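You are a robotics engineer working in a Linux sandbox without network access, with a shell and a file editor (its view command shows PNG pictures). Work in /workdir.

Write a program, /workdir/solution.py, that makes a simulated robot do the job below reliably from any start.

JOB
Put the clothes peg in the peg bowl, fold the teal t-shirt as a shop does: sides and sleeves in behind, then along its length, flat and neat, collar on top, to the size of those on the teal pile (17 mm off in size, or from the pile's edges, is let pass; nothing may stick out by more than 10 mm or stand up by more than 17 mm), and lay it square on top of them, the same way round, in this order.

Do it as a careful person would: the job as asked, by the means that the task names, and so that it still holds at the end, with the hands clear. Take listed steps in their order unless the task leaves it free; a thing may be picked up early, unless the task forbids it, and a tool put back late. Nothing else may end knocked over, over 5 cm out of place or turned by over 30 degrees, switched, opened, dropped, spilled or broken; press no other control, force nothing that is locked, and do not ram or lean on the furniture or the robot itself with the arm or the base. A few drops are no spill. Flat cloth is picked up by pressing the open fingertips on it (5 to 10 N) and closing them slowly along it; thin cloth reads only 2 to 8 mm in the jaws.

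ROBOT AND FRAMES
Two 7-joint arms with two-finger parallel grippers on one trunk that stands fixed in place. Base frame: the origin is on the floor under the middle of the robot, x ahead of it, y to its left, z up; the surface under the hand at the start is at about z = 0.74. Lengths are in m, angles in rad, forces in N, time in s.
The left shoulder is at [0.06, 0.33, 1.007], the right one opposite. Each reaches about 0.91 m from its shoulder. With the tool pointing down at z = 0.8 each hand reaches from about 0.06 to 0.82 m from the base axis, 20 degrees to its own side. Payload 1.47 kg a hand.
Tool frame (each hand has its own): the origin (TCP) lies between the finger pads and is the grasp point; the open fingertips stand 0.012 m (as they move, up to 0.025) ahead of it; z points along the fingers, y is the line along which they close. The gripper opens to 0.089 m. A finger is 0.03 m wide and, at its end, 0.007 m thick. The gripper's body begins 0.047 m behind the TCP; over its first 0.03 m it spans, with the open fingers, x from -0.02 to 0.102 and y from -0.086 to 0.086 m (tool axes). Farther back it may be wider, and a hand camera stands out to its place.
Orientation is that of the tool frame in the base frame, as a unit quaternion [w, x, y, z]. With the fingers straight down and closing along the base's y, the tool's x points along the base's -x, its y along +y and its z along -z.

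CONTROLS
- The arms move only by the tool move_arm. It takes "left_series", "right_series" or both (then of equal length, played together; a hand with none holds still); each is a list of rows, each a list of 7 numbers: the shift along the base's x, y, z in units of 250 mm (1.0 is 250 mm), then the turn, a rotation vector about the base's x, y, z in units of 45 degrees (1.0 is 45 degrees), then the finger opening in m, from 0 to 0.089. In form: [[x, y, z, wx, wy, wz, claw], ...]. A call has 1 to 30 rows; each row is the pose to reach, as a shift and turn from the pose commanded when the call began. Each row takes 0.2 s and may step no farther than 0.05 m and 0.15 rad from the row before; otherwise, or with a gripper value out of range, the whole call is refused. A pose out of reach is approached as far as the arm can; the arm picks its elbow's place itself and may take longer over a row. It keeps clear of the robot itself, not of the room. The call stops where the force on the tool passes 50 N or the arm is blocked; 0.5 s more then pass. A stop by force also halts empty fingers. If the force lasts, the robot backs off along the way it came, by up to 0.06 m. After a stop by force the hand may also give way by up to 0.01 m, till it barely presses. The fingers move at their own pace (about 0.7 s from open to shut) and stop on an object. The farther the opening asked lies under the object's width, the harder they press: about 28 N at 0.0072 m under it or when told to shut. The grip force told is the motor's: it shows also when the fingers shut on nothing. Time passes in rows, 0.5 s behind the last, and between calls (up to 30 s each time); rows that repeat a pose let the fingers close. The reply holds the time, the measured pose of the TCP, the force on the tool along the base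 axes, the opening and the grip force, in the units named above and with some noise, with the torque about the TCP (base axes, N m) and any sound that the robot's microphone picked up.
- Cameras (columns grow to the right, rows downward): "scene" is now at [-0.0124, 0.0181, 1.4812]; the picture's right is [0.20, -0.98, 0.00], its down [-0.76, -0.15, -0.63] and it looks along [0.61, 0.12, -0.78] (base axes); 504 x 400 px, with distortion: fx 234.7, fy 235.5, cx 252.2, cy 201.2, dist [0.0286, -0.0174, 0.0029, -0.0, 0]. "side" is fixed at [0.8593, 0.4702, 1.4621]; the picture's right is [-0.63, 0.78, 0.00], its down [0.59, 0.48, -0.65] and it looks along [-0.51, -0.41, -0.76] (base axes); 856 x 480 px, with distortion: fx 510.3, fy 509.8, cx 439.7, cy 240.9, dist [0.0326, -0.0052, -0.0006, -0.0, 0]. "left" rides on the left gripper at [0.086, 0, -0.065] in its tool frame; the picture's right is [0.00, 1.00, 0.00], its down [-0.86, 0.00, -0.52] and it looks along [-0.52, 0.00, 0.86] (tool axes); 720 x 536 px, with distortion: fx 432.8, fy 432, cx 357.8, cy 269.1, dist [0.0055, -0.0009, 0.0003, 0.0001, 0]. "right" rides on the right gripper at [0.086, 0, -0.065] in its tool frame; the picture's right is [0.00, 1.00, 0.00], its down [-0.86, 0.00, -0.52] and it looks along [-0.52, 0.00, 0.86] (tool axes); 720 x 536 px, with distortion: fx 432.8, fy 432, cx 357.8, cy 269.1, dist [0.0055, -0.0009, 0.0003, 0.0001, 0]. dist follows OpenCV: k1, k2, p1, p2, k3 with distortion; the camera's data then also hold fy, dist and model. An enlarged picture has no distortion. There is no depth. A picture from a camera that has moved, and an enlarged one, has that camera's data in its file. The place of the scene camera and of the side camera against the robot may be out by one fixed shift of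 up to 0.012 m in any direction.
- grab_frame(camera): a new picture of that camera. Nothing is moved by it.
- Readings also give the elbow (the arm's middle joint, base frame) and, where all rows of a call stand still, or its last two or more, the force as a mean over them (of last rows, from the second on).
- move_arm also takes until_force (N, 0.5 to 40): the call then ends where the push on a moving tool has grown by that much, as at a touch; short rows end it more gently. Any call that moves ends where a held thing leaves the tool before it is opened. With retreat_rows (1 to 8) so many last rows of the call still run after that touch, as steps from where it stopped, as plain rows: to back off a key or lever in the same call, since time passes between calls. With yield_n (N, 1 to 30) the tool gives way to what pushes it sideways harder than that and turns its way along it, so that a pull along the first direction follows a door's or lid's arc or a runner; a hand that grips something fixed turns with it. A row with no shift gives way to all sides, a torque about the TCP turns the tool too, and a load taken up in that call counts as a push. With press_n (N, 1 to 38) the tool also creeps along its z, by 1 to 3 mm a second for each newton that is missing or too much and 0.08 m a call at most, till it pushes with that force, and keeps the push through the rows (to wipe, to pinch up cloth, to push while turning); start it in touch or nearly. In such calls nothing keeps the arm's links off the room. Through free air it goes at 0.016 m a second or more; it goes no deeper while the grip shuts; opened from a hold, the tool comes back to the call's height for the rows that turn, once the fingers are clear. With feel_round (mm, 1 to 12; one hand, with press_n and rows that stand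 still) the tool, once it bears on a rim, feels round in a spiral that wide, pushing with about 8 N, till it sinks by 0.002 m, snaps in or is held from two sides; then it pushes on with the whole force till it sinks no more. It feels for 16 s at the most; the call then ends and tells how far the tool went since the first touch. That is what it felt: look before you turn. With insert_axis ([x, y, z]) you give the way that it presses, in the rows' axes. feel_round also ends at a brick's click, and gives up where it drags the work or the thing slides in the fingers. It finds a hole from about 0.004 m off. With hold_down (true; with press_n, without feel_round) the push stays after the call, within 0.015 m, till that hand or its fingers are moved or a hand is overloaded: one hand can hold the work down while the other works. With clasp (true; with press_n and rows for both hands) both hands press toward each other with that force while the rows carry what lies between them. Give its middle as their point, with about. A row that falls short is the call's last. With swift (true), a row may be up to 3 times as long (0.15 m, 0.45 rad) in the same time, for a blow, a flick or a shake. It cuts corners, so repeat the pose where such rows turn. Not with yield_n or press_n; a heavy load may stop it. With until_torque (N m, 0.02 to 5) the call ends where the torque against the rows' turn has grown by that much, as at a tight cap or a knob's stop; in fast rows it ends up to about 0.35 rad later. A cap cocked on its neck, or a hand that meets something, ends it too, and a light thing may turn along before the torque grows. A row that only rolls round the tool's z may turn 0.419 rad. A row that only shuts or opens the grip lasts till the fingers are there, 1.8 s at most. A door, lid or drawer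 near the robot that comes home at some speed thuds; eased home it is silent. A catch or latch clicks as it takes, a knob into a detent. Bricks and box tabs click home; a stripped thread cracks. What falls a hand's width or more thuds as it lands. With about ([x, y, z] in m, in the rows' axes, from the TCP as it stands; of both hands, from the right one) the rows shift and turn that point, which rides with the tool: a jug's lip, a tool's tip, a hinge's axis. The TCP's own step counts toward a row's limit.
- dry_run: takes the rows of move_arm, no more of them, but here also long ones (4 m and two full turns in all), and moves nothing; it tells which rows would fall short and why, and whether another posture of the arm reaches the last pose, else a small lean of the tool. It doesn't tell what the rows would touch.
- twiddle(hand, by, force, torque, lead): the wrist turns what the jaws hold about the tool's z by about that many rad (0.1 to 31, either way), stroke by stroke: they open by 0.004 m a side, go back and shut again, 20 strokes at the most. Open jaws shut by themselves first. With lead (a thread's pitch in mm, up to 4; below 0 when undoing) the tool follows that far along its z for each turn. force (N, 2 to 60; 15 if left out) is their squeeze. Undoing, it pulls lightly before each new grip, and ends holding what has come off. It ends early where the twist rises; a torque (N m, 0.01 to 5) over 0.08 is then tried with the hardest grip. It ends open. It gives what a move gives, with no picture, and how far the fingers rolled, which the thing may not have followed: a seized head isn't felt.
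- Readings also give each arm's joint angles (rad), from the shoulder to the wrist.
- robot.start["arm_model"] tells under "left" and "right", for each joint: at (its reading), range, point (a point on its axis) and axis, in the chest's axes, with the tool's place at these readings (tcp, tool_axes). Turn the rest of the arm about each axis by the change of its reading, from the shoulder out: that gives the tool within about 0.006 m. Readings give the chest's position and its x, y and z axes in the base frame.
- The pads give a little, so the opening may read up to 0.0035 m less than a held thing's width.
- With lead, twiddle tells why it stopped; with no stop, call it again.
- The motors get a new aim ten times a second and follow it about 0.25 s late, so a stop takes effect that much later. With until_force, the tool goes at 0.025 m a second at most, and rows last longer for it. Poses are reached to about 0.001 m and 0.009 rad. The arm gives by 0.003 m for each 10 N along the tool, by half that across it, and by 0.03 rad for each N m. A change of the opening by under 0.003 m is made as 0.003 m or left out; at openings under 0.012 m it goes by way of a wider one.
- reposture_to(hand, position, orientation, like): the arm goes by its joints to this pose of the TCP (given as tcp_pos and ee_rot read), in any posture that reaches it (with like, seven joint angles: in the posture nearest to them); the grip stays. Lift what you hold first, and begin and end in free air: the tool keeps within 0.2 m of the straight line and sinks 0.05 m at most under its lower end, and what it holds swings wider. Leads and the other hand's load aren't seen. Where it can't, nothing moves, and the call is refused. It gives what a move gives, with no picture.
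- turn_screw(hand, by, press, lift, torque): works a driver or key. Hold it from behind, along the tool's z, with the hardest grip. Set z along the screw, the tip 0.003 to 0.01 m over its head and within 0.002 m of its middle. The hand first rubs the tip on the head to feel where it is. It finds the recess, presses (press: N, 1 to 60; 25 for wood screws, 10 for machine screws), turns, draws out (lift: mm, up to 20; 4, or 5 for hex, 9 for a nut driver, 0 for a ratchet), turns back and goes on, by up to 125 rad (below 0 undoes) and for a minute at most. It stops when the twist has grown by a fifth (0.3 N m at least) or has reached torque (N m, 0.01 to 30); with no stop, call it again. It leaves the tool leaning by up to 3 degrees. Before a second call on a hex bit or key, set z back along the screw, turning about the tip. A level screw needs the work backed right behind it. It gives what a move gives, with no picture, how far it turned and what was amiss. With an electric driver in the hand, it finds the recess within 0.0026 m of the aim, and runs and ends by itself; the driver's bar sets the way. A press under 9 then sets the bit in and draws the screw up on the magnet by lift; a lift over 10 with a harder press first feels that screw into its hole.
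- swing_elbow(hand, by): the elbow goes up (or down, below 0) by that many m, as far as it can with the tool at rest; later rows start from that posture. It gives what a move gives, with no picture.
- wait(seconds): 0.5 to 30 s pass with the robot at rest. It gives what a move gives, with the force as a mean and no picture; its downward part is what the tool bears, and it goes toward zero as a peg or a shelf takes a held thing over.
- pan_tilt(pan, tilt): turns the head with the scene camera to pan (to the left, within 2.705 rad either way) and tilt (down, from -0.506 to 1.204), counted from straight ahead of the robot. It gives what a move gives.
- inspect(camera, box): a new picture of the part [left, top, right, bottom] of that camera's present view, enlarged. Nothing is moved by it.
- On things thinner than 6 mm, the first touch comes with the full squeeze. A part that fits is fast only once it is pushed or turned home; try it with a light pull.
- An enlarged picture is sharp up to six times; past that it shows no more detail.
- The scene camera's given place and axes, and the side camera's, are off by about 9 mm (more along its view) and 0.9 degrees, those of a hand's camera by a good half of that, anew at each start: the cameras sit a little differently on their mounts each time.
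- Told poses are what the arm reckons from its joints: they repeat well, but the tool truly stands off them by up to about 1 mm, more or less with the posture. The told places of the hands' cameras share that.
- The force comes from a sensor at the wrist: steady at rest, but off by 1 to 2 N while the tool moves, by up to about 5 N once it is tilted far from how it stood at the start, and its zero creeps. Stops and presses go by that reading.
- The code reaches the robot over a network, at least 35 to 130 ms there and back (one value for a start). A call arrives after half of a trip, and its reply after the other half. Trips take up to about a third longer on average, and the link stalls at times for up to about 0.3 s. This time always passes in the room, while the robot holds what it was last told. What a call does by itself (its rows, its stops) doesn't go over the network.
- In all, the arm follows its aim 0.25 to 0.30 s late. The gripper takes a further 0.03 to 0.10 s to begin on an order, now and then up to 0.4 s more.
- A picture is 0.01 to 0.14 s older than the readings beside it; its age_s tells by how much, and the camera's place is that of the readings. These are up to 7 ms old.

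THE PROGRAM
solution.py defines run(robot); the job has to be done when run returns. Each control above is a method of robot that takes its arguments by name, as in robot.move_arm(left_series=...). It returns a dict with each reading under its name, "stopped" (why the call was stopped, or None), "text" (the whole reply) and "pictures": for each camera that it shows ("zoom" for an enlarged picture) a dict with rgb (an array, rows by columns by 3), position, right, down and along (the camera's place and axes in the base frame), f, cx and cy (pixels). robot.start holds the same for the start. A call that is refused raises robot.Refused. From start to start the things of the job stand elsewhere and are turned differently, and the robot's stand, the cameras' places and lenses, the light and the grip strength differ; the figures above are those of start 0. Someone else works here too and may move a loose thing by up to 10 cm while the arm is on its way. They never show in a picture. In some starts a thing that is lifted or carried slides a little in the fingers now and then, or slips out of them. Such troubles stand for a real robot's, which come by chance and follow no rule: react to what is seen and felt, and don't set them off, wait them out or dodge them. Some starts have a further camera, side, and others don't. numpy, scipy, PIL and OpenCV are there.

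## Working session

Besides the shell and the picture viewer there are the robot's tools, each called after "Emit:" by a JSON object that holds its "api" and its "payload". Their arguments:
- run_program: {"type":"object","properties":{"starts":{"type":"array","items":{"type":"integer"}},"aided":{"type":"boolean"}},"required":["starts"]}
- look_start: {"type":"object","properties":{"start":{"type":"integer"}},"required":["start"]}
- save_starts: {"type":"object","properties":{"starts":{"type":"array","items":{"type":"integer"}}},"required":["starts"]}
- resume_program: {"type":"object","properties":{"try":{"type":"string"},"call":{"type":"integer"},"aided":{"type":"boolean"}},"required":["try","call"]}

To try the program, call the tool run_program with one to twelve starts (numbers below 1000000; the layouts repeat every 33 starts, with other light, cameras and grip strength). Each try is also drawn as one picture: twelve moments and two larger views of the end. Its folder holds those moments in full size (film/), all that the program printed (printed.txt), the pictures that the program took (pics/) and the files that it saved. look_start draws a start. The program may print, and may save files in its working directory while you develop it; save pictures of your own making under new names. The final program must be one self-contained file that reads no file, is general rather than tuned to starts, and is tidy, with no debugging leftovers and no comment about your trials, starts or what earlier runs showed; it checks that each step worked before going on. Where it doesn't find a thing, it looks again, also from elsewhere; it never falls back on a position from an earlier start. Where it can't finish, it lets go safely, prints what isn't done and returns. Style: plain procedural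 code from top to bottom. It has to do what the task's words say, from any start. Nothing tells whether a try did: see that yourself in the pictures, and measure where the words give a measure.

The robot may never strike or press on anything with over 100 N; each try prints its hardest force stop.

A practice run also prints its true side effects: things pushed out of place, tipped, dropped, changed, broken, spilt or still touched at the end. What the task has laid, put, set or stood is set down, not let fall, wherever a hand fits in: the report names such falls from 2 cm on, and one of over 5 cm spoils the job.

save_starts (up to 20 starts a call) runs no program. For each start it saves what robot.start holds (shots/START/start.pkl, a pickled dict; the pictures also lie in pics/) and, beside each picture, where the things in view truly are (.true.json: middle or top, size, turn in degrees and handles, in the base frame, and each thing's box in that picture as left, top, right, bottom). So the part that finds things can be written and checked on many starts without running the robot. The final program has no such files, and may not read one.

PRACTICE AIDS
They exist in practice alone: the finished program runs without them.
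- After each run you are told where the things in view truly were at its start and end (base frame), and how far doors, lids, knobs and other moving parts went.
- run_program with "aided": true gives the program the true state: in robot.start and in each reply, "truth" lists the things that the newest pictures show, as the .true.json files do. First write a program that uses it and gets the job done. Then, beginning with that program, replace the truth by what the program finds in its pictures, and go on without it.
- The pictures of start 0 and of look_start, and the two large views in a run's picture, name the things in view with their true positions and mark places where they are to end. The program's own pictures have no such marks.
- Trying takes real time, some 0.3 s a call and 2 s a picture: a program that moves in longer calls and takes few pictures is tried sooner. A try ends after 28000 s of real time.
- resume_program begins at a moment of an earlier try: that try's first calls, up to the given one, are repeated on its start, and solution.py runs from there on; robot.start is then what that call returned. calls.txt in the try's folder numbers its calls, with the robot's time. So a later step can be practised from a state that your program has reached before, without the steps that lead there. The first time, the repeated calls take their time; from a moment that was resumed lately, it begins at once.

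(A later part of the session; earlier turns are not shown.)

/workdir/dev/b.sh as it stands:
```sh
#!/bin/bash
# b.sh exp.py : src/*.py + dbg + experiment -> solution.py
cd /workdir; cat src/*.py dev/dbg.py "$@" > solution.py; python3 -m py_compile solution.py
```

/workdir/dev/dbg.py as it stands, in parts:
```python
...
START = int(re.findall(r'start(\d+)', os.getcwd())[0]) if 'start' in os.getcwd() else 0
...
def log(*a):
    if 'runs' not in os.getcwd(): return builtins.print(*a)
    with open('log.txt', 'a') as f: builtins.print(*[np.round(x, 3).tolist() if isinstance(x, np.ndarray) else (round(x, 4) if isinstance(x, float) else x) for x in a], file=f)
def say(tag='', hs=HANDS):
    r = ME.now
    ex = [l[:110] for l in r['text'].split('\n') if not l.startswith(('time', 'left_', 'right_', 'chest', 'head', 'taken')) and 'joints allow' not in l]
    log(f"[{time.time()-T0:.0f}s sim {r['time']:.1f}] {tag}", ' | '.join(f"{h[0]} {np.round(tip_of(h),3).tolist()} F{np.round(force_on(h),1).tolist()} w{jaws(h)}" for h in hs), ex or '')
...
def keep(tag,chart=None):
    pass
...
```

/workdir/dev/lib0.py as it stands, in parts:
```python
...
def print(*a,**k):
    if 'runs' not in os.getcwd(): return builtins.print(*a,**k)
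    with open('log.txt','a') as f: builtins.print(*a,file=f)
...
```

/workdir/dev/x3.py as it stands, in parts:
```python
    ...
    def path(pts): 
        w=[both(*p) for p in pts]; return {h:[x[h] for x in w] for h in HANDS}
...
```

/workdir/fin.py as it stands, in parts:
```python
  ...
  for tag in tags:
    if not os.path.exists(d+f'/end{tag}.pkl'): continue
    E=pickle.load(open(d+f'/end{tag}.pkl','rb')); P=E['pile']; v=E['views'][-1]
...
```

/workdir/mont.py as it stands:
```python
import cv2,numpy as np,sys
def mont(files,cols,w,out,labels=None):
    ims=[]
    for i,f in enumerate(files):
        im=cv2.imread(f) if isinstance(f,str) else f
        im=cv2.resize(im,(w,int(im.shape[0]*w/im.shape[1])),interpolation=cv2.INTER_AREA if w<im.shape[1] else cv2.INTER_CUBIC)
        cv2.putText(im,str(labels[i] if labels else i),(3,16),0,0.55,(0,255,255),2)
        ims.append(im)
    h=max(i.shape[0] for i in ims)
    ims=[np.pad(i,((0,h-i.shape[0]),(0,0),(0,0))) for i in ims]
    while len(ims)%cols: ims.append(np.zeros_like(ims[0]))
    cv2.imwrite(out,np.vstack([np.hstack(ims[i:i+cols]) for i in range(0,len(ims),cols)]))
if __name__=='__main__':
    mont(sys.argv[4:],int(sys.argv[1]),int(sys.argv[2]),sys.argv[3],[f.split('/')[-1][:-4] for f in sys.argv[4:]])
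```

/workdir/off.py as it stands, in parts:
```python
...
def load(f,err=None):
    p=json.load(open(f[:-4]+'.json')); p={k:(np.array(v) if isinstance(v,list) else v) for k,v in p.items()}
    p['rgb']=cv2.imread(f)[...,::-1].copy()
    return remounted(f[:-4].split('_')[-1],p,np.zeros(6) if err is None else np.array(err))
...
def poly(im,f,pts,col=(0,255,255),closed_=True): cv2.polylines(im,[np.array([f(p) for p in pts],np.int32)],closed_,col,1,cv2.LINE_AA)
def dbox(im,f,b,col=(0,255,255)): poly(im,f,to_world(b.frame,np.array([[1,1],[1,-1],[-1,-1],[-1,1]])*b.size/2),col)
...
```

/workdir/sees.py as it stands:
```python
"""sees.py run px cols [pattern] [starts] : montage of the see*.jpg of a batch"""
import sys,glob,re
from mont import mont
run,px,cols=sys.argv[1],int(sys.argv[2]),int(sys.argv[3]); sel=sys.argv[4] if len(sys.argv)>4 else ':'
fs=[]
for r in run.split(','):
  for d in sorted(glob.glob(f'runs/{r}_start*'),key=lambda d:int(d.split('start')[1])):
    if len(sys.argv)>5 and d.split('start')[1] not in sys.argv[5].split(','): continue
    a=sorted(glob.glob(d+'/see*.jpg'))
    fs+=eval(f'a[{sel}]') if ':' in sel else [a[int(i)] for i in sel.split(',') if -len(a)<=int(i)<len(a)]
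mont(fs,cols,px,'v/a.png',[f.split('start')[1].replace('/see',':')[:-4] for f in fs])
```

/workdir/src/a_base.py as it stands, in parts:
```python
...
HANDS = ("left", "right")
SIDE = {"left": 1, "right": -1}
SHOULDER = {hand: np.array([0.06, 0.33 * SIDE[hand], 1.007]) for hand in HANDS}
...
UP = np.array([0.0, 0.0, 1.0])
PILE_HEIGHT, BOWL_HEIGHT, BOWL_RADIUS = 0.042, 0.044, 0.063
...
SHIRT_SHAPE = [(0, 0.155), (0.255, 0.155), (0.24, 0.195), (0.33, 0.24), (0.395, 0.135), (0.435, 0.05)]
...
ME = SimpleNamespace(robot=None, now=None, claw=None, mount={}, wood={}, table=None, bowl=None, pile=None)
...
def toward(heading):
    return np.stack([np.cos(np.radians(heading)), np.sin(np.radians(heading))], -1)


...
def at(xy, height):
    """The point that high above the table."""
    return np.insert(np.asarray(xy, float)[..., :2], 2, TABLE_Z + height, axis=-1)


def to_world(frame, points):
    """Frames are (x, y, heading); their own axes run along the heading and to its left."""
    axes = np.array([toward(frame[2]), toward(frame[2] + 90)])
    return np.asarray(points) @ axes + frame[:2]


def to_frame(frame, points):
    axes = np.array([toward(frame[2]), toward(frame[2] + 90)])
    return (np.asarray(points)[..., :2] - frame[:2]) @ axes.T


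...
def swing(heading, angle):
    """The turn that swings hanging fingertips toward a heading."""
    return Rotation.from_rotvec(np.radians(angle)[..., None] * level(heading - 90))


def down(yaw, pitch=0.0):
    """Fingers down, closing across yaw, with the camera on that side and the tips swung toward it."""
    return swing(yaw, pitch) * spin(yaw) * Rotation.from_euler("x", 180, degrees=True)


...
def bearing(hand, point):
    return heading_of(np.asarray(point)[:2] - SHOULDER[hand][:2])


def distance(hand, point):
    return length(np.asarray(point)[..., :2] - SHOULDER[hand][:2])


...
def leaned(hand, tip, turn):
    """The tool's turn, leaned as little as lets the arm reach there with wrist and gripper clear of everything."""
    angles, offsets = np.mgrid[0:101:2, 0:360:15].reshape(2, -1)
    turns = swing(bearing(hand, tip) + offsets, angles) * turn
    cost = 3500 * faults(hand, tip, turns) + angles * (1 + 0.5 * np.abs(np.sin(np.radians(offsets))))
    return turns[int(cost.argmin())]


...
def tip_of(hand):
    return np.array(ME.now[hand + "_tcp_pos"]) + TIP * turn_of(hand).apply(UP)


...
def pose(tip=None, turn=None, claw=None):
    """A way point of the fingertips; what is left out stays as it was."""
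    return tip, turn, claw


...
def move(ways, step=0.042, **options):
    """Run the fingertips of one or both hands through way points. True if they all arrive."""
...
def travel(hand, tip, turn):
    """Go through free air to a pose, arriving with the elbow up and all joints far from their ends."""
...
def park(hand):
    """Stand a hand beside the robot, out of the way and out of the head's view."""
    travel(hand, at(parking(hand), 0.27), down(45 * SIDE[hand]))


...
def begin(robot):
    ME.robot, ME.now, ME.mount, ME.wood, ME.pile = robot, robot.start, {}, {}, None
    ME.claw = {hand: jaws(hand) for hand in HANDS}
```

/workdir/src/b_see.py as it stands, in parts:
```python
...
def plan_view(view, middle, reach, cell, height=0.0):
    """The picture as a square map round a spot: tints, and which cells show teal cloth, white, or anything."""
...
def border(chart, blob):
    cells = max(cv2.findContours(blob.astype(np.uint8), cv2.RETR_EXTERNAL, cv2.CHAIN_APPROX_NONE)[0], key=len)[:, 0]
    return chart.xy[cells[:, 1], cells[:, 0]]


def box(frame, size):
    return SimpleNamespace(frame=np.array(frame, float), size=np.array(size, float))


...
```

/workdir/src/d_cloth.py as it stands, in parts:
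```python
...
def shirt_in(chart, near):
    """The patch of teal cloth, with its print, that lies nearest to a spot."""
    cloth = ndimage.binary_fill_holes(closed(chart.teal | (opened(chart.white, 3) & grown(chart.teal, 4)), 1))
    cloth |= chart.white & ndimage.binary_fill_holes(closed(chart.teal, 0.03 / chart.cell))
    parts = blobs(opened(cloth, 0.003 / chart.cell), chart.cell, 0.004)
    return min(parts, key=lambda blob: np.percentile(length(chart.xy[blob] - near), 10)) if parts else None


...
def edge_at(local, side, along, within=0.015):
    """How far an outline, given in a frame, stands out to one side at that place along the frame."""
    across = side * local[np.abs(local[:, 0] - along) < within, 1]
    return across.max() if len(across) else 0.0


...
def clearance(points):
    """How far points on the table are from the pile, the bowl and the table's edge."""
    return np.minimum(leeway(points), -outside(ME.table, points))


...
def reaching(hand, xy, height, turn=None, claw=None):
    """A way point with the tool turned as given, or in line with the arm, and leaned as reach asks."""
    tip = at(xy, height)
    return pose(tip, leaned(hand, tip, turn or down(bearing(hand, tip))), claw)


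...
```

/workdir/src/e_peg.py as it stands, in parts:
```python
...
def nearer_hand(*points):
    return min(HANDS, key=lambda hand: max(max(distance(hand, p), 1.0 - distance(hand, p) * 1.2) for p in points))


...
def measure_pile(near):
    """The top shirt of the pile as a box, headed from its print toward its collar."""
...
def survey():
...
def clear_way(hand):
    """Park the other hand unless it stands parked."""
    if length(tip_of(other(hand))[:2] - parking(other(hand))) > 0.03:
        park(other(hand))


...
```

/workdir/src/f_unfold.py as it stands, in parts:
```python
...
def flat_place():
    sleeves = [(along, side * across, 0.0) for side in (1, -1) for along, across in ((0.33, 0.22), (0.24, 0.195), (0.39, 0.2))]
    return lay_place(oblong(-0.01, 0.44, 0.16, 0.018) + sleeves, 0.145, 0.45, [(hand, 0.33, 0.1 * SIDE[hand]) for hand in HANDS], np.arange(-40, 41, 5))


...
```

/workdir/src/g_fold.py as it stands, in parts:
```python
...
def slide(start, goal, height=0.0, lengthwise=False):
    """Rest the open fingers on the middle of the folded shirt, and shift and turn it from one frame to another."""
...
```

View /workdir/v/a.png

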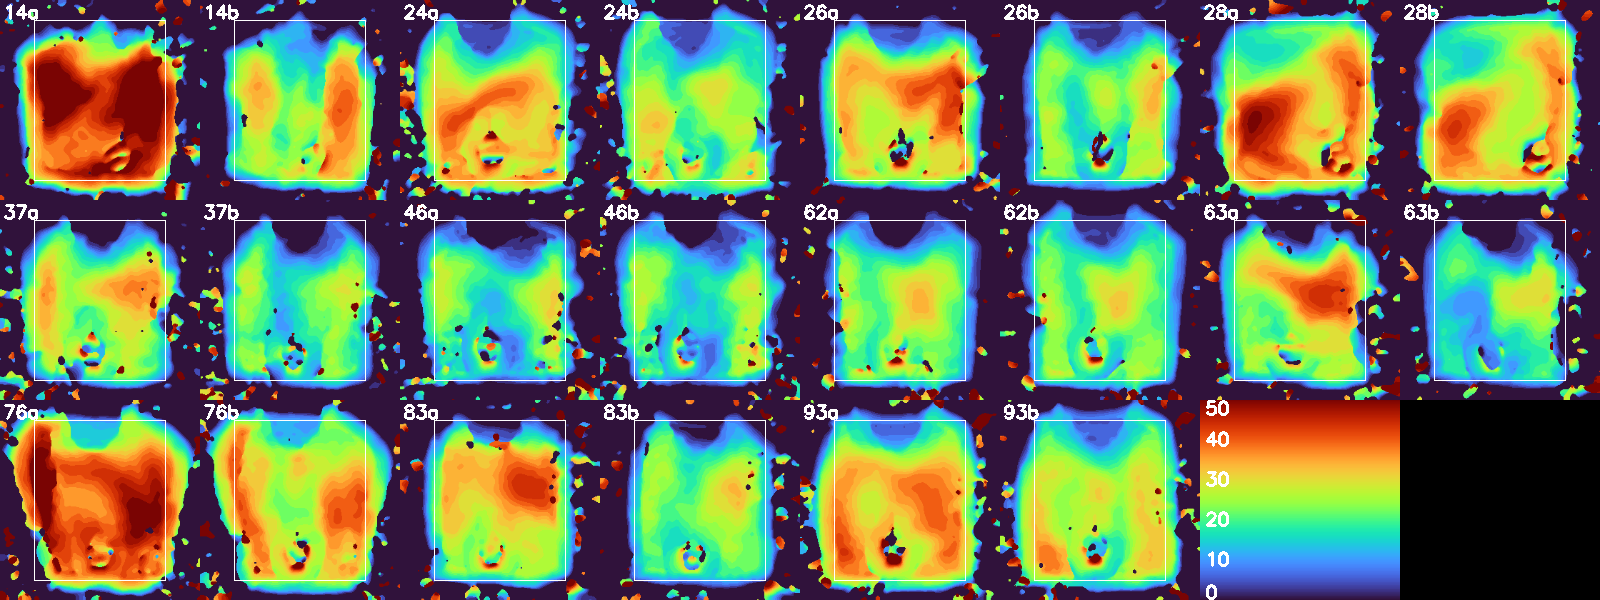

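```bash
cd /workdir; for s in 14 28 84 76; do ls runs/055_start$s/see*.jpg | wc -l; done; python3 sees.py 055 230 8 -10:-2 14,28,84,76,24,46
```

```text
13
15
15
14
```

View /workdir/v/a.png

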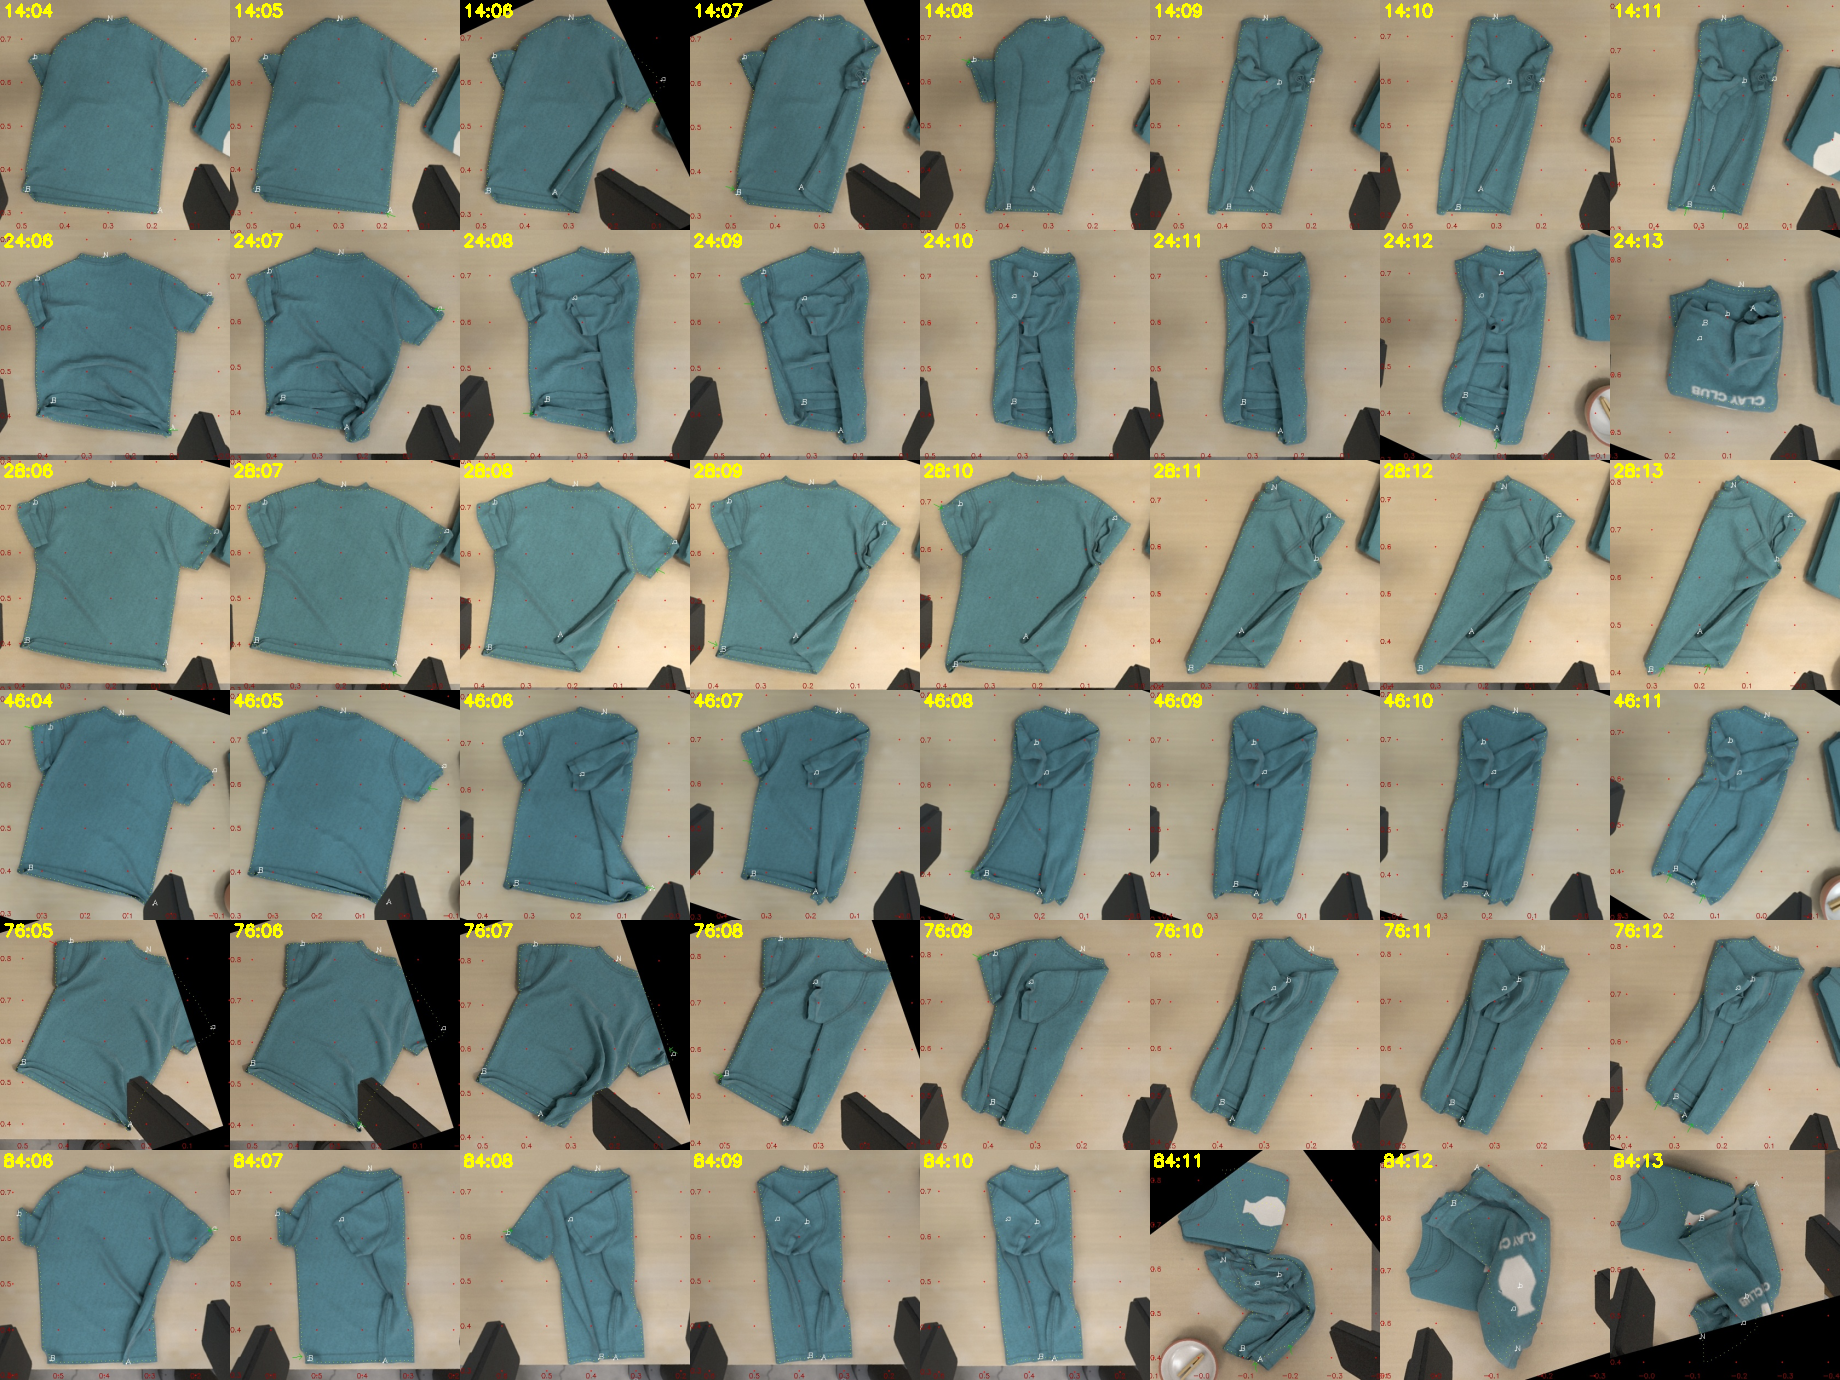

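```bash
cd /workdir; python3 -c "
from mont import mont
fs=['runs/055_start14/see03.jpg','runs/055_start14/see04.jpg','runs/055_start14/see05.jpg','runs/055_start14/see06.jpg','runs/055_start28/see04.jpg','runs/055_start28/see05.jpg','runs/055_start28/see06.jpg','runs/055_start28/see08.jpg']
mont(fs,4,420,'v/a.png',[f[9:] for f in fs])"; sed -n 1,200p runs/055_start14/log.txt | sed -n '/spread_shirt/,/fold_side/p' | cut -c1-200;  sed -n 1,200p runs/055_start28/log.txt | sed -n '/spread_shirt/,/fold_side/p' | cut -c1-200
```

```text
spread_shirt t=227.6 real=754 
   T  [[0.301, 0.186, 0.742], [0.35, 0.491, 0.749], [0.655, 0.473, 0.756], [0.626, 0.083, 0.743]] [0.743, 0.302, 0.745] 0.86 0.776
  [228] cuff 1 [0.271, 0.222]
  [228] cuff -1 [0.365, -0.166]
  [238] neck [0.436, 0.002] 0.0026 1.2196
  pinch l [0.298, 0.189] 71 -> [0.305, 0.204, 0.743] F 3.8 w 0.0029
  pinch l [0.56, 0.121] 71 -> [0.558, 0.136, 0.743] F 5.1 w 0.0047
  [275] side -1 [0.311, -0.149] [0.0, 0.0] [0.162, 0.161] [0.08, 0.078, 0.074, 0.068, 0.059, 0.061]
fold_side t=275.3 real=880 [[0.017, -0.078], [0.019, -0.079], [0.019, -0.08], [0.021, -0.08], [0.022, -0.079], [0.024, -0.079], [0.025, -0.078], [0.026, -0.078], [0.028, -0.079], [0.03, -0.078], [0.03
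spread_shirt t=289.0 real=919 
   T  [[0.347, 0.086, 0.76], [0.402, 0.388, 0.757], [0.728, 0.333, 0.757], [0.64, -0.03, 0.774]] [0.753, 0.165, 0.743] 0.88 0.785
  [289] cuff 1 [0.366, 0.195]
  pinch l [0.725, 0.369] 260 -> [0.724, 0.355, 0.745] F 5.0 w 0.0032
  [310] neck [0.423, -0.031] 0.0042 -6.2455
  [310] cuff -1 [0.359, -0.176]
  [320] neck [0.435, -0.058] 0.0035 -9.4568
  pinch l [0.338, 0.086] 64 -> [0.346, 0.101, 0.745] F 4.3 w 0.004
  pinch l [0.568, 0.019] 64 -> [0.577, 0.033, 0.743] F 5.1 w 0.004
  [351] side -1 [0.314, -0.116] [0.0, 0.0] [0.171, 0.17] [0.071, 0.082, 0.08, 0.076, 0.085, 0.096]
fold_side t=351.4 real=1080 [[0.055, -0.071], [0.057, -0.072], [0.057, -0.074], [0.059, -0.074], [0.061, -0.075], [0.063, -0.076], [0.065, -0.075], [0.067, -0.076], [0.069, -0.076], [0.07, -0.076], [0
```

View /workdir/v/a.png

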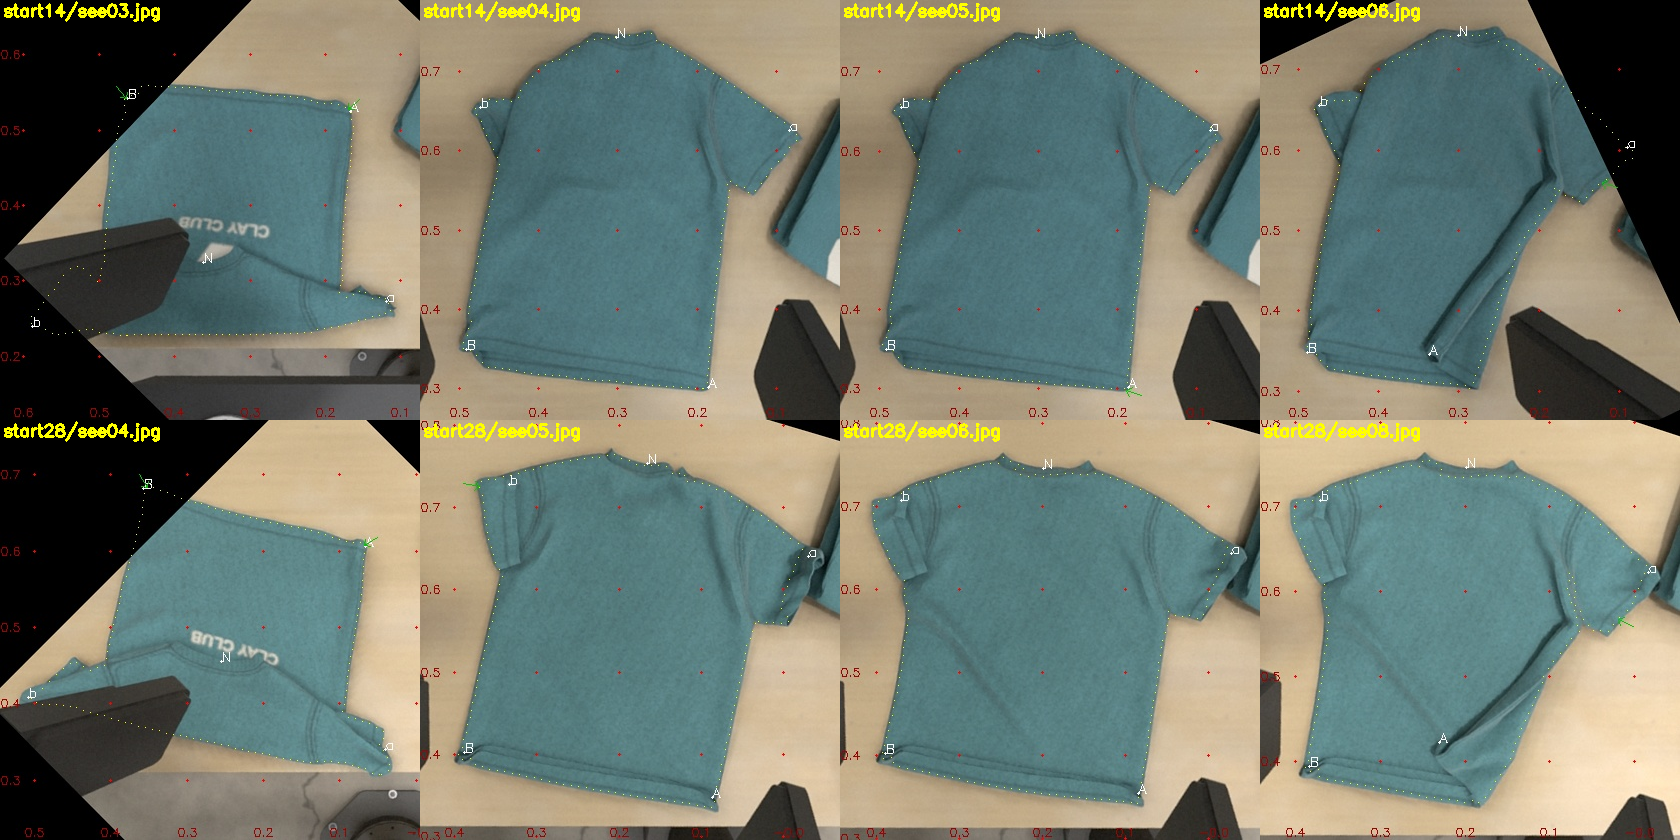

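```bash
cd /workdir
cat off.py; cat lays.py; python3 - <<'E'
from off import *
L=pickle.load(open('lays.pkl','rb')); print(type(L), L[0] if not isinstance(L,dict) else L[0])
E
```

```text
"""offline helpers: from off import *"""
import glob,json,sys,pickle,os
for _f in sorted(glob.glob('/workdir/src/*.py')): exec(compile(open(_f).read(),_f,'exec'))
from mont import mont
def load(f,err=None):
    p=json.load(open(f[:-4]+'.json')); p={k:(np.array(v) if isinstance(v,list) else v) for k,v in p.items()}
    p['rgb']=cv2.imread(f)[...,::-1].copy()
    return remounted(f[:-4].split('_')[-1],p,np.zeros(6) if err is None else np.array(err))
def rect(view,c,r,px=500,h=0.0,gain=1.3,grid=0.05):
    res=2*r/px; s=-np.arange(-r,r,res)[:px]
    X,Y=np.meshgrid(c[0]+s,c[1]+s,indexing='ij')
    uv=project(view,np.stack([X,Y,np.full_like(X,0.74+h)],-1)).astype(np.float32)
    im=cv2.remap(view.rgb[...,::-1].copy(),uv,None,cv2.INTER_CUBIC); im=(255*(im/255.)**(1/gain)).astype(np.uint8)
    f=lambda p:(int(round((c[1]+r-p[1])/res)),int(round((c[0]+r-p[0])/res)))
    if grid:
        for x in np.arange(np.ceil((c[0]-r)/grid)*grid,c[0]+r,grid):
            cv2.putText(im,f'{x:.2f}',(0,f((x,0))[1]+4),0,0.35,(0,0,160),1)
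            for y in np.arange(np.ceil((c[1]-r)/grid)*grid,c[1]+r,grid): cv2.circle(im,f((x,y)),1,(0,0,255),-1)
        for y in np.arange(np.ceil((c[1]-r)/grid)*grid,c[1]+r,grid): cv2.putText(im,f'{y:.2f}'.replace('0.','.'),(f((0,y))[0]-10,px-4),0,0.35,(0,0,160),1)
    return im,f
def poly(im,f,pts,col=(0,255,255),closed_=True): cv2.polylines(im,[np.array([f(p) for p in pts],np.int32)],closed_,col,1,cv2.LINE_AA)
def dbox(im,f,b,col=(0,255,255)): poly(im,f,to_world(b.frame,np.array([[1,1],[1,-1],[-1,-1],[-1,1]])*b.size/2),col)
def true_of(s):
    th={}
    for f in glob.glob(f'/workdir/shots/{s%33}/pics/*.true.json')+glob.glob(f'/workdir/shots/{s%33+33}/pics/*.true.json'):
        for t in json.load(open(f))['things']: th[t['name']+(' low' if t['name'].startswith('folded') and t['centre'][2]<0.76 else '')]=t
    return th
def note(*a): print(*a)
from off import *
import re
L={}
for s in range(33):
    t=true_of(s); P=t.get('folded teal t-shirt'); fr=None
    if P: fr=np.array([*P['centre'][:2],P['yaw']+90])
    for d in glob.glob(f'runs/0*_start{s}')+glob.glob(f'runs/0*_start{s+33}'):
        if os.path.exists(d+'/lay.pkl'): fr=pickle.load(open(d+'/lay.pkl','rb'))['pile'].frame
        elif fr is None and os.path.exists(d+'/truth.pkl'):
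            T=pickle.load(open(d+'/truth.pkl','rb')); P=T.get('folded teal t-shirt') if isinstance(T,dict) else None
            if P: fr=np.array([*P['centre'][:2],P['yaw']+90])
    v=load(glob.glob(f'shots/{s}/pics/*_scene.png')[0]); fs=sorted(glob.glob(f'runs/02[127]_start{s}/pics/004_scene.png')+glob.glob(f'runs/02[127]_start{s+33}/pics/004_scene.png'))
    if fs: v=load(fs[0])
    low,high=(plan_view(v,(0.7,0.2),1.2,0.004,h) for h in (0,0.04)); T=find_table(low)
    if fr is None:
        p=find_print(high,T)
        if p is not None:
            c=p.mean(0); ax=np.linalg.eigh(np.cov(p.T))[1][:,1]; ax*=np.sign(ax[0]); fr=np.array([*(c+0.073*ax),heading_of(ax)])
    L[s]=dict(pile=fr,bowl=np.array(t['peg bowl']['centre'][:2]),heap=np.array(t['teal t-shirt']['centre'][:2]),table=T)
    if fr is None: print(s,None); continue
    d=lambda h,u:round(float(distance(h,to_world(fr,[u,SIDE[h]*0.055]))),2)
    print(s,'pile',fr.round(2),'bowl',L[s]['bowl'].round(2),'heap',L[s]['heap'].round(2),'front',round(T.frame[0]-T.size[0]/2,2),'L',d('left',-0.1),d('left',0.1),'R',d('right',-0.1),d('right',0.1))
pickle.dump(L,open('lays.pkl','wb'))
<class 'dict'> {'pile': array([ 0.713, -0.103, 20.   ]), 'bowl': array([ 0.478, -0.068]), 'heap': array([0.709, 0.25 ]), 'table': namespace(frame=array([ 0.74186283,  0.2688816 , -1.18730927]), size=array([0.72137875, 1.49294364]))}
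```

```bash
cd /workdir; cat > laymap.py <<'E'
from off import *
L=pickle.load(open('lays.pkl','rb')); ims=[]
for s in range(33):
    l=L[s]
    if l['pile'] is None: continue
    ME.table=l['table']; ME.pile=box(l['pile'],[0.22,0.18]); ME.bowl=l['bowl']
    k=170; im=np.full((190,290,3),255,np.uint8); f=lambda p:(int((1.0-p[1])*k),int((1.12-p[0])*k))
    dbox(im,f,ME.table,(150,190,220)); dbox(im,f,ME.pile,(160,120,0)); cv2.circle(im,f(to_world(ME.pile.frame,[0.1,0])),3,(160,120,0),-1); cv2.circle(im,f(ME.bowl),int(0.063*k),(0,60,200),1)
    for h in HANDS: cv2.circle(im,f(SHOULDER[h]),3,(0,0,0),-1); cv2.circle(im,f(SHOULDER[h]),int(0.88*k),(200,200,200),1)
    p=flat_place(); S=np.array(SHIRT_SHAPE+[(a,-b) for a,b in SHIRT_SHAPE[::-1]]); poly(im,f,to_world(p,S),(0,150,0))
    d=lambda h,u:round(float(distance(h,to_world(ME.pile.frame,[u,SIDE[h]*0.062]))),2)
    cv2.putText(im,f"{s}  L{d('left',0.125)} R{d('right',0.125)} c{clearance(to_world(p,S)).min():.3f}",(3,14),0,0.45,(0,0,0),1); ims.append(im)
ims+=[ims[0]*0]*(-len(ims)%6)
cv2.imwrite('v/a.png',np.vstack([np.hstack(ims[i:i+6]) for i in range(0,len(ims),6)]))
E
python3 laymap.py
```

```text
(no output)
```

View /workdir/v/a.png

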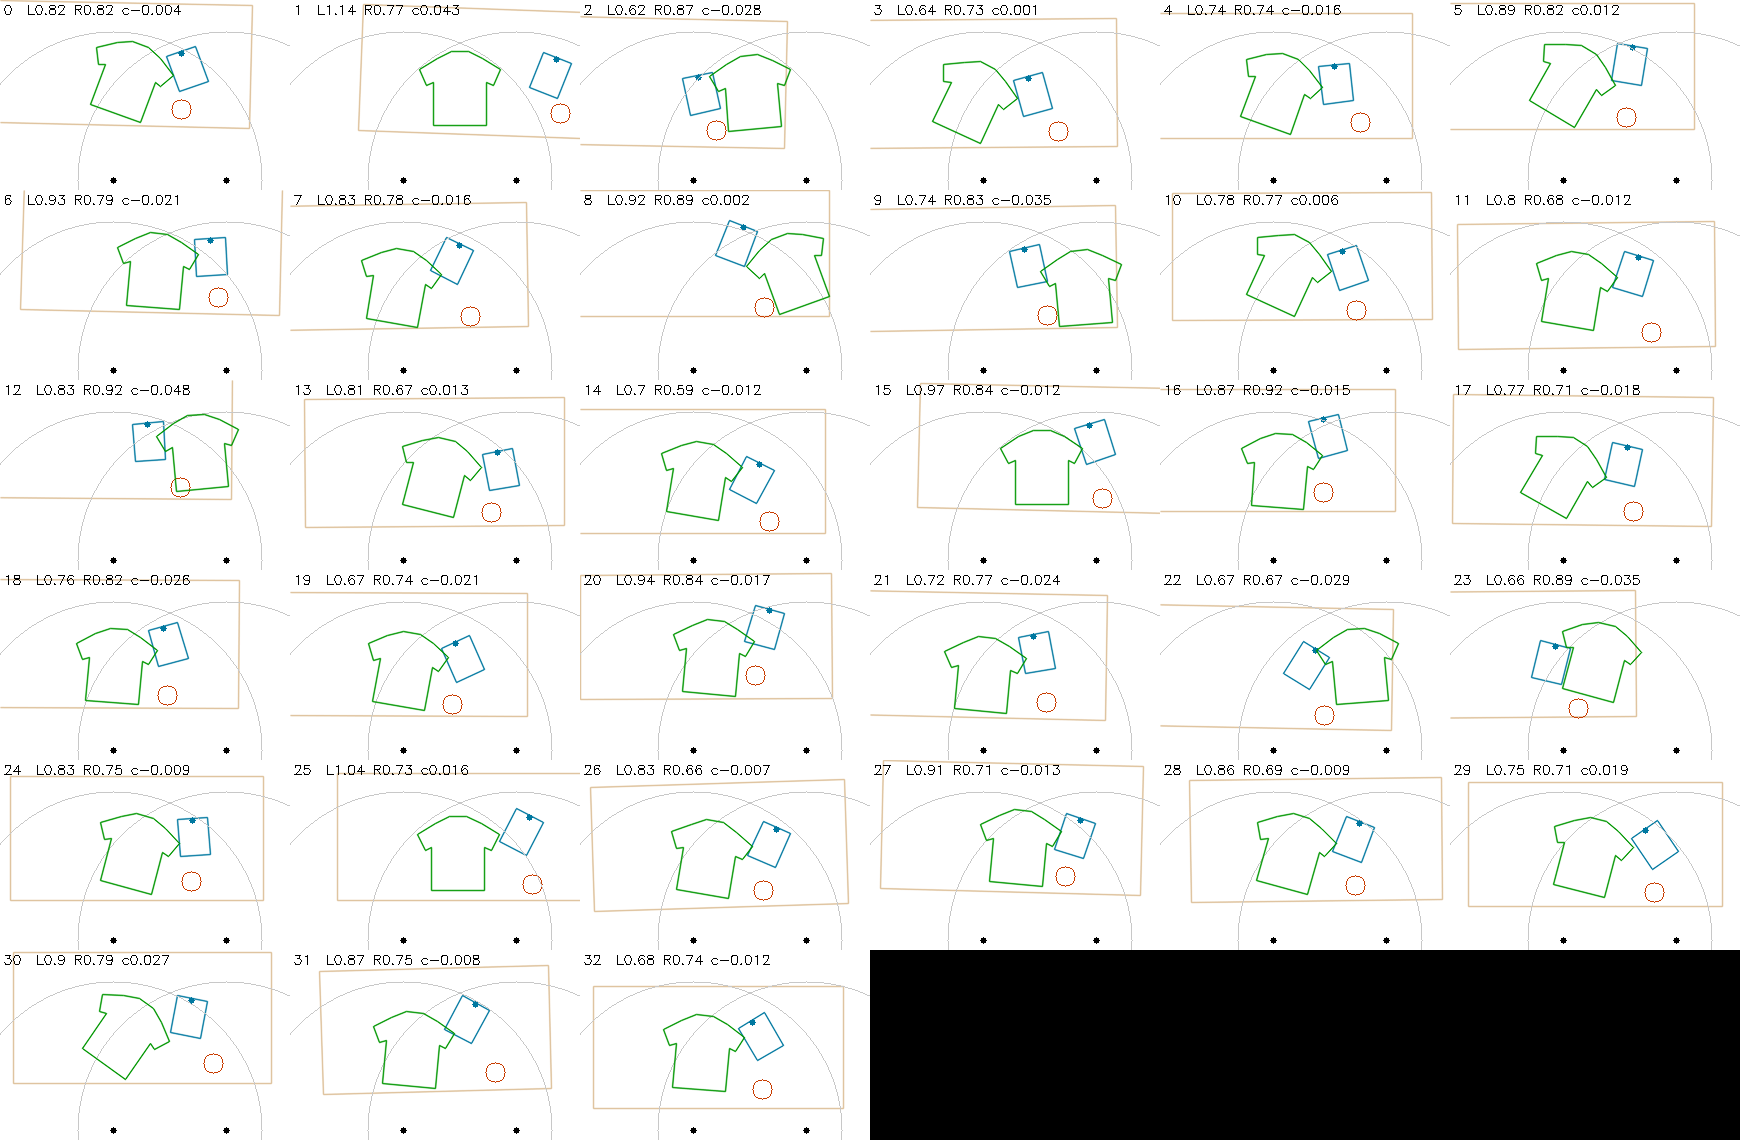

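```bash
cd /workdir; tail -3 runs/055_start93/calls.txt | cut -c1-200; grep -n grab runs/055_start93/calls.txt | head -3 | cut -c1-200; ls runs/055_start93/pics | sed -n '1,8p'; ls runs/055_start93/pics | wc -l; cat runs/055_start93/pics/$(ls runs/055_start93/pics | grep json | sed -n 9p); du -sh runs; df -h . | tail -1
```

```text
339 568.2 s reposture_to
340 568.2 s grab_frame
341 570.1 s reposture_to
4:4 8.8 s grab_frame
7:7 12.5 s grab_frame
9:9 14.8 s grab_frame
000_left.json
000_left.png
000_right.json
000_right.png
000_scene.json
000_scene.png
000_side.json
000_side.png
124
{"position": [0.5777, -0.1608, 1.0601], "right": [0.3082, -0.9514, -0.0002], "down": [-0.9513, -0.3082, -0.0039], "along": [0.0036, 0.0014, -1.0], "f": 432.8, "cx": 357.8, "cy": 269.1, "fy": 432.0, "dist": [0.0055, -0.0009, 0.0003, 0.0001, 0], "model": "radial", "age_s": 0.099}3.0G	runs
/dev/vda        252G  4.7G   77G   6% /
```

```bash
cd /workdir; cat > t9.py <<'E'
from off import *
import re
def note(*a): pass
for d in sorted(glob.glob('runs/055_start*'),key=lambda d:int(d.split('start')[1])):
    if not os.path.exists(d+'/endb.pkl'): continue
    ME.wood=pickle.load(open(d+'/lay.pkl','rb'))['wood']; lg=open(d+'/log.txt').read(); out=[]
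    for tag in 'ab':
        E=pickle.load(open(d+f'/end{tag}.pkl','rb')); P=E['pile']; r=[]
        for k,(ax,sg,h) in zip((0,1,2,3),((1,1,0.052),(1,-1,0.052),(0,-1,0.055),(0,1,0.052))):
            v=E['views'][k]; c=plan_view(v,P.frame[:2],0.2,0.001,h); cl=shirt_in(c,P.frame[:2]); o=to_frame(P.frame,border(c,cl))
            if ax==1: r.append([edge_at(o,sg,a,0.02) for a in (-0.08,-0.04,0,0.04,0.08)])
            else: r.append([edge_at(o[:,::-1],sg,a,0.02) for a in (-0.06,0,0.06)])
        m=[max(x) for x in r]; f=lambda x:np.round(np.array(x)*1000).astype(int).tolist()
        out.append(f"{tag} W{f(m[0]+m[1])} L{f(m[2]+m[3])}"+(f" left{f(r[0])} right{f(r[1])} near{f(r[2])} far{f(r[3])}" if tag=='b' else ''))
    s=[np.array(eval(x)) for x in re.findall(r'side -?1 .*(\[[^\[]*\])\n',lg)]; b=re.findall(r'box \[.*\] (\[.*\])',lg)
    print(d[14:],*out,'strip',f(s[0]+s[1])[3:],'pk',b[-1])
E
python3 t9.py
```

```text
14 a W188 L221 b W188 L232 left[91, 89, 91, 94, 95] right[86, 89, 93, 93, 88] near[118, 115, 115] far[103, 114, 105] strip [180, 177, 189] pk [0.232, 0.182]
24 a W221 L239 b W221 L245 left[91, 96, 102, 104, 100] right[110, 117, 106, 93, 94] near[123, 127, 120] far[114, 118, 116] strip [162, 173, 183] pk [0.223, 0.196]
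26 a W201 L227 b W200 L238 left[95, 99, 98, 95, 93] right[99, 101, 101, 98, 102] near[115, 119, 115] far[119, 110, 115] strip [173, 169, 165] pk [0.214, 0.192]
28 a W209 L240 b W213 L237 left[98, 97, 108, 116, 112] right[90, 91, 94, 96, 91] near[121, 120, 121] far[116, 112, 108] strip [160, 172, 181] pk [0.216, 0.192]
37 a W193 L226 b W197 L230 left[90, 92, 95, 98, 96] right[89, 88, 92, 99, 97] near[114, 115, 111] far[113, 108, 115] strip [178, 178, 190] pk [0.207, 0.189]
46 a W211 L229 b W213 L232 left[95, 97, 100, 108, 108] right[89, 102, 105, 105, 97] near[111, 113, 110] far[119, 115, 119] strip [179, 180, 184] pk [0.217, 0.195]
62 a W204 L234 b W209 L240 left[89, 89, 97, 101, 98] right[95, 100, 106, 109, 109] near[113, 115, 112] far[123, 117, 124] strip [173, 175, 184] pk [0.214, 0.19]
63 a W193 L223 b W196 L227 left[89, 94, 97, 97, 95] right[85, 86, 95, 98, 91] near[114, 115, 112] far[108, 108, 112] strip [166, 184, 182] pk [0.215, 0.196]
76 a W222 L239 b W223 L244 left[90, 95, 106, 111, 110] right[92, 97, 108, 112, 111] near[120, 121, 115] far[123, 116, 119] strip [161, 173, 185] pk [0.212, 0.194]
83 a W180 L224 b W185 L230 left[88, 88, 89, 89, 89] right[90, 89, 90, 92, 95] near[113, 114, 109] far[113, 106, 116] strip [171, 174, 174] pk [0.231, 0.184]
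93 a W197 L240 b W198 L246 left[100, 102, 102, 101, 95] right[95, 96, 96, 96, 92] near[115, 118, 113] far[127, 120, 126] strip [187, 183, 167] pk [0.209, 0.197]
```

```bash
cd /workdir; cat > dev/z1.py <<'E'
ROUNDS=9
def piles(tag):
    a=TR.get('folded teal t-shirt'); b=TR.get('folded teal t-shirt low')
    log(tag,'seen',ME.pile.frame,ME.pile.size,'top',a and (a['centre'],a['yaw']),'low',b and (b['centre'],b['yaw']))
def push_to(goal,hand=None):
    start=ME.pile.frame; side=np.sign(to_frame(start,goal)[1])
    ends=[to_world(f,[0,-side*(ME.pile.size[1]/2+0.005+g)]) for f,g in ((start,0.04),(start,0.014),(goal,0.014),(goal,0.04))]
    hand=hand or nearer_hand(*ends); clear_way(hand)
    turns=[swing(f[2]+90*side,15)*down(f[2]-90*side) for f in (start,start,goal,goal)]
    ps=[reaching(hand,e,0.012,t) for e,t in zip(ends,turns)]
    log('lean',[round(np.degrees((p[1]*t.inv()).magnitude())) for p,t in zip(ps,turns)],hand,[distance(hand,e) for e in ends])
    travel(hand,ps[0][0]+0.12*UP,ps[0][1]); move({hand:[pose(claw=0.08),ps[0]]}); say('down',[hand])
    move({hand:ps[1:3]},step=0.015); say('pushed',[hand]); move({hand:[ps[3],pose(ps[3][0]+0.12*UP)]})
    ME.pile=measure_pile(goal[:2])
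@guarded
def run(robot):
    begin(robot); survey(); piles('start'); home=ME.pile.frame.copy()
    if START in (16,5):
        h=nearer_hand(home[:2]); goal=home+[-0.06,0,0]; slide(home,goal,PILE_HEIGHT); ME.pile=measure_pile(goal[:2]); piles('slid light')
        t=leaned(h,at(ME.pile.frame,0.04),down(bearing(h,home))); c=ME.pile.frame[:2]-[0.04,0]
        travel(h,at(c,0.15),t); move({h:[pose(at(c,0.06),t,0.06)]}); move({h:[pose(at(c,0.02))]},step=0.01,until_force=6); say('press',[h])
        move({h:[pose(tip_of(h)-[0.05,0,0])]},step=0.01); say('drawn',[h]); move({h:[pose(tip_of(h)+0.1*UP)]}); ME.pile=measure_pile(goal[:2]); piles('slid 6N')
    else:
        d,ang,dh={1:(0.4,18,0),25:(0.22,15,30),15:(0.16,20,0),20:(0.1,25,0)}[START]
        goal=home+[*(d*toward(home[2]+90+ang)),dh]; log('goal',goal)
        push_to(goal); piles('there'); push_to(home); piles('back')
    for h in HANDS: park(h)
E
dev/b.sh dev/z1.py
```

```text
(no output)
```

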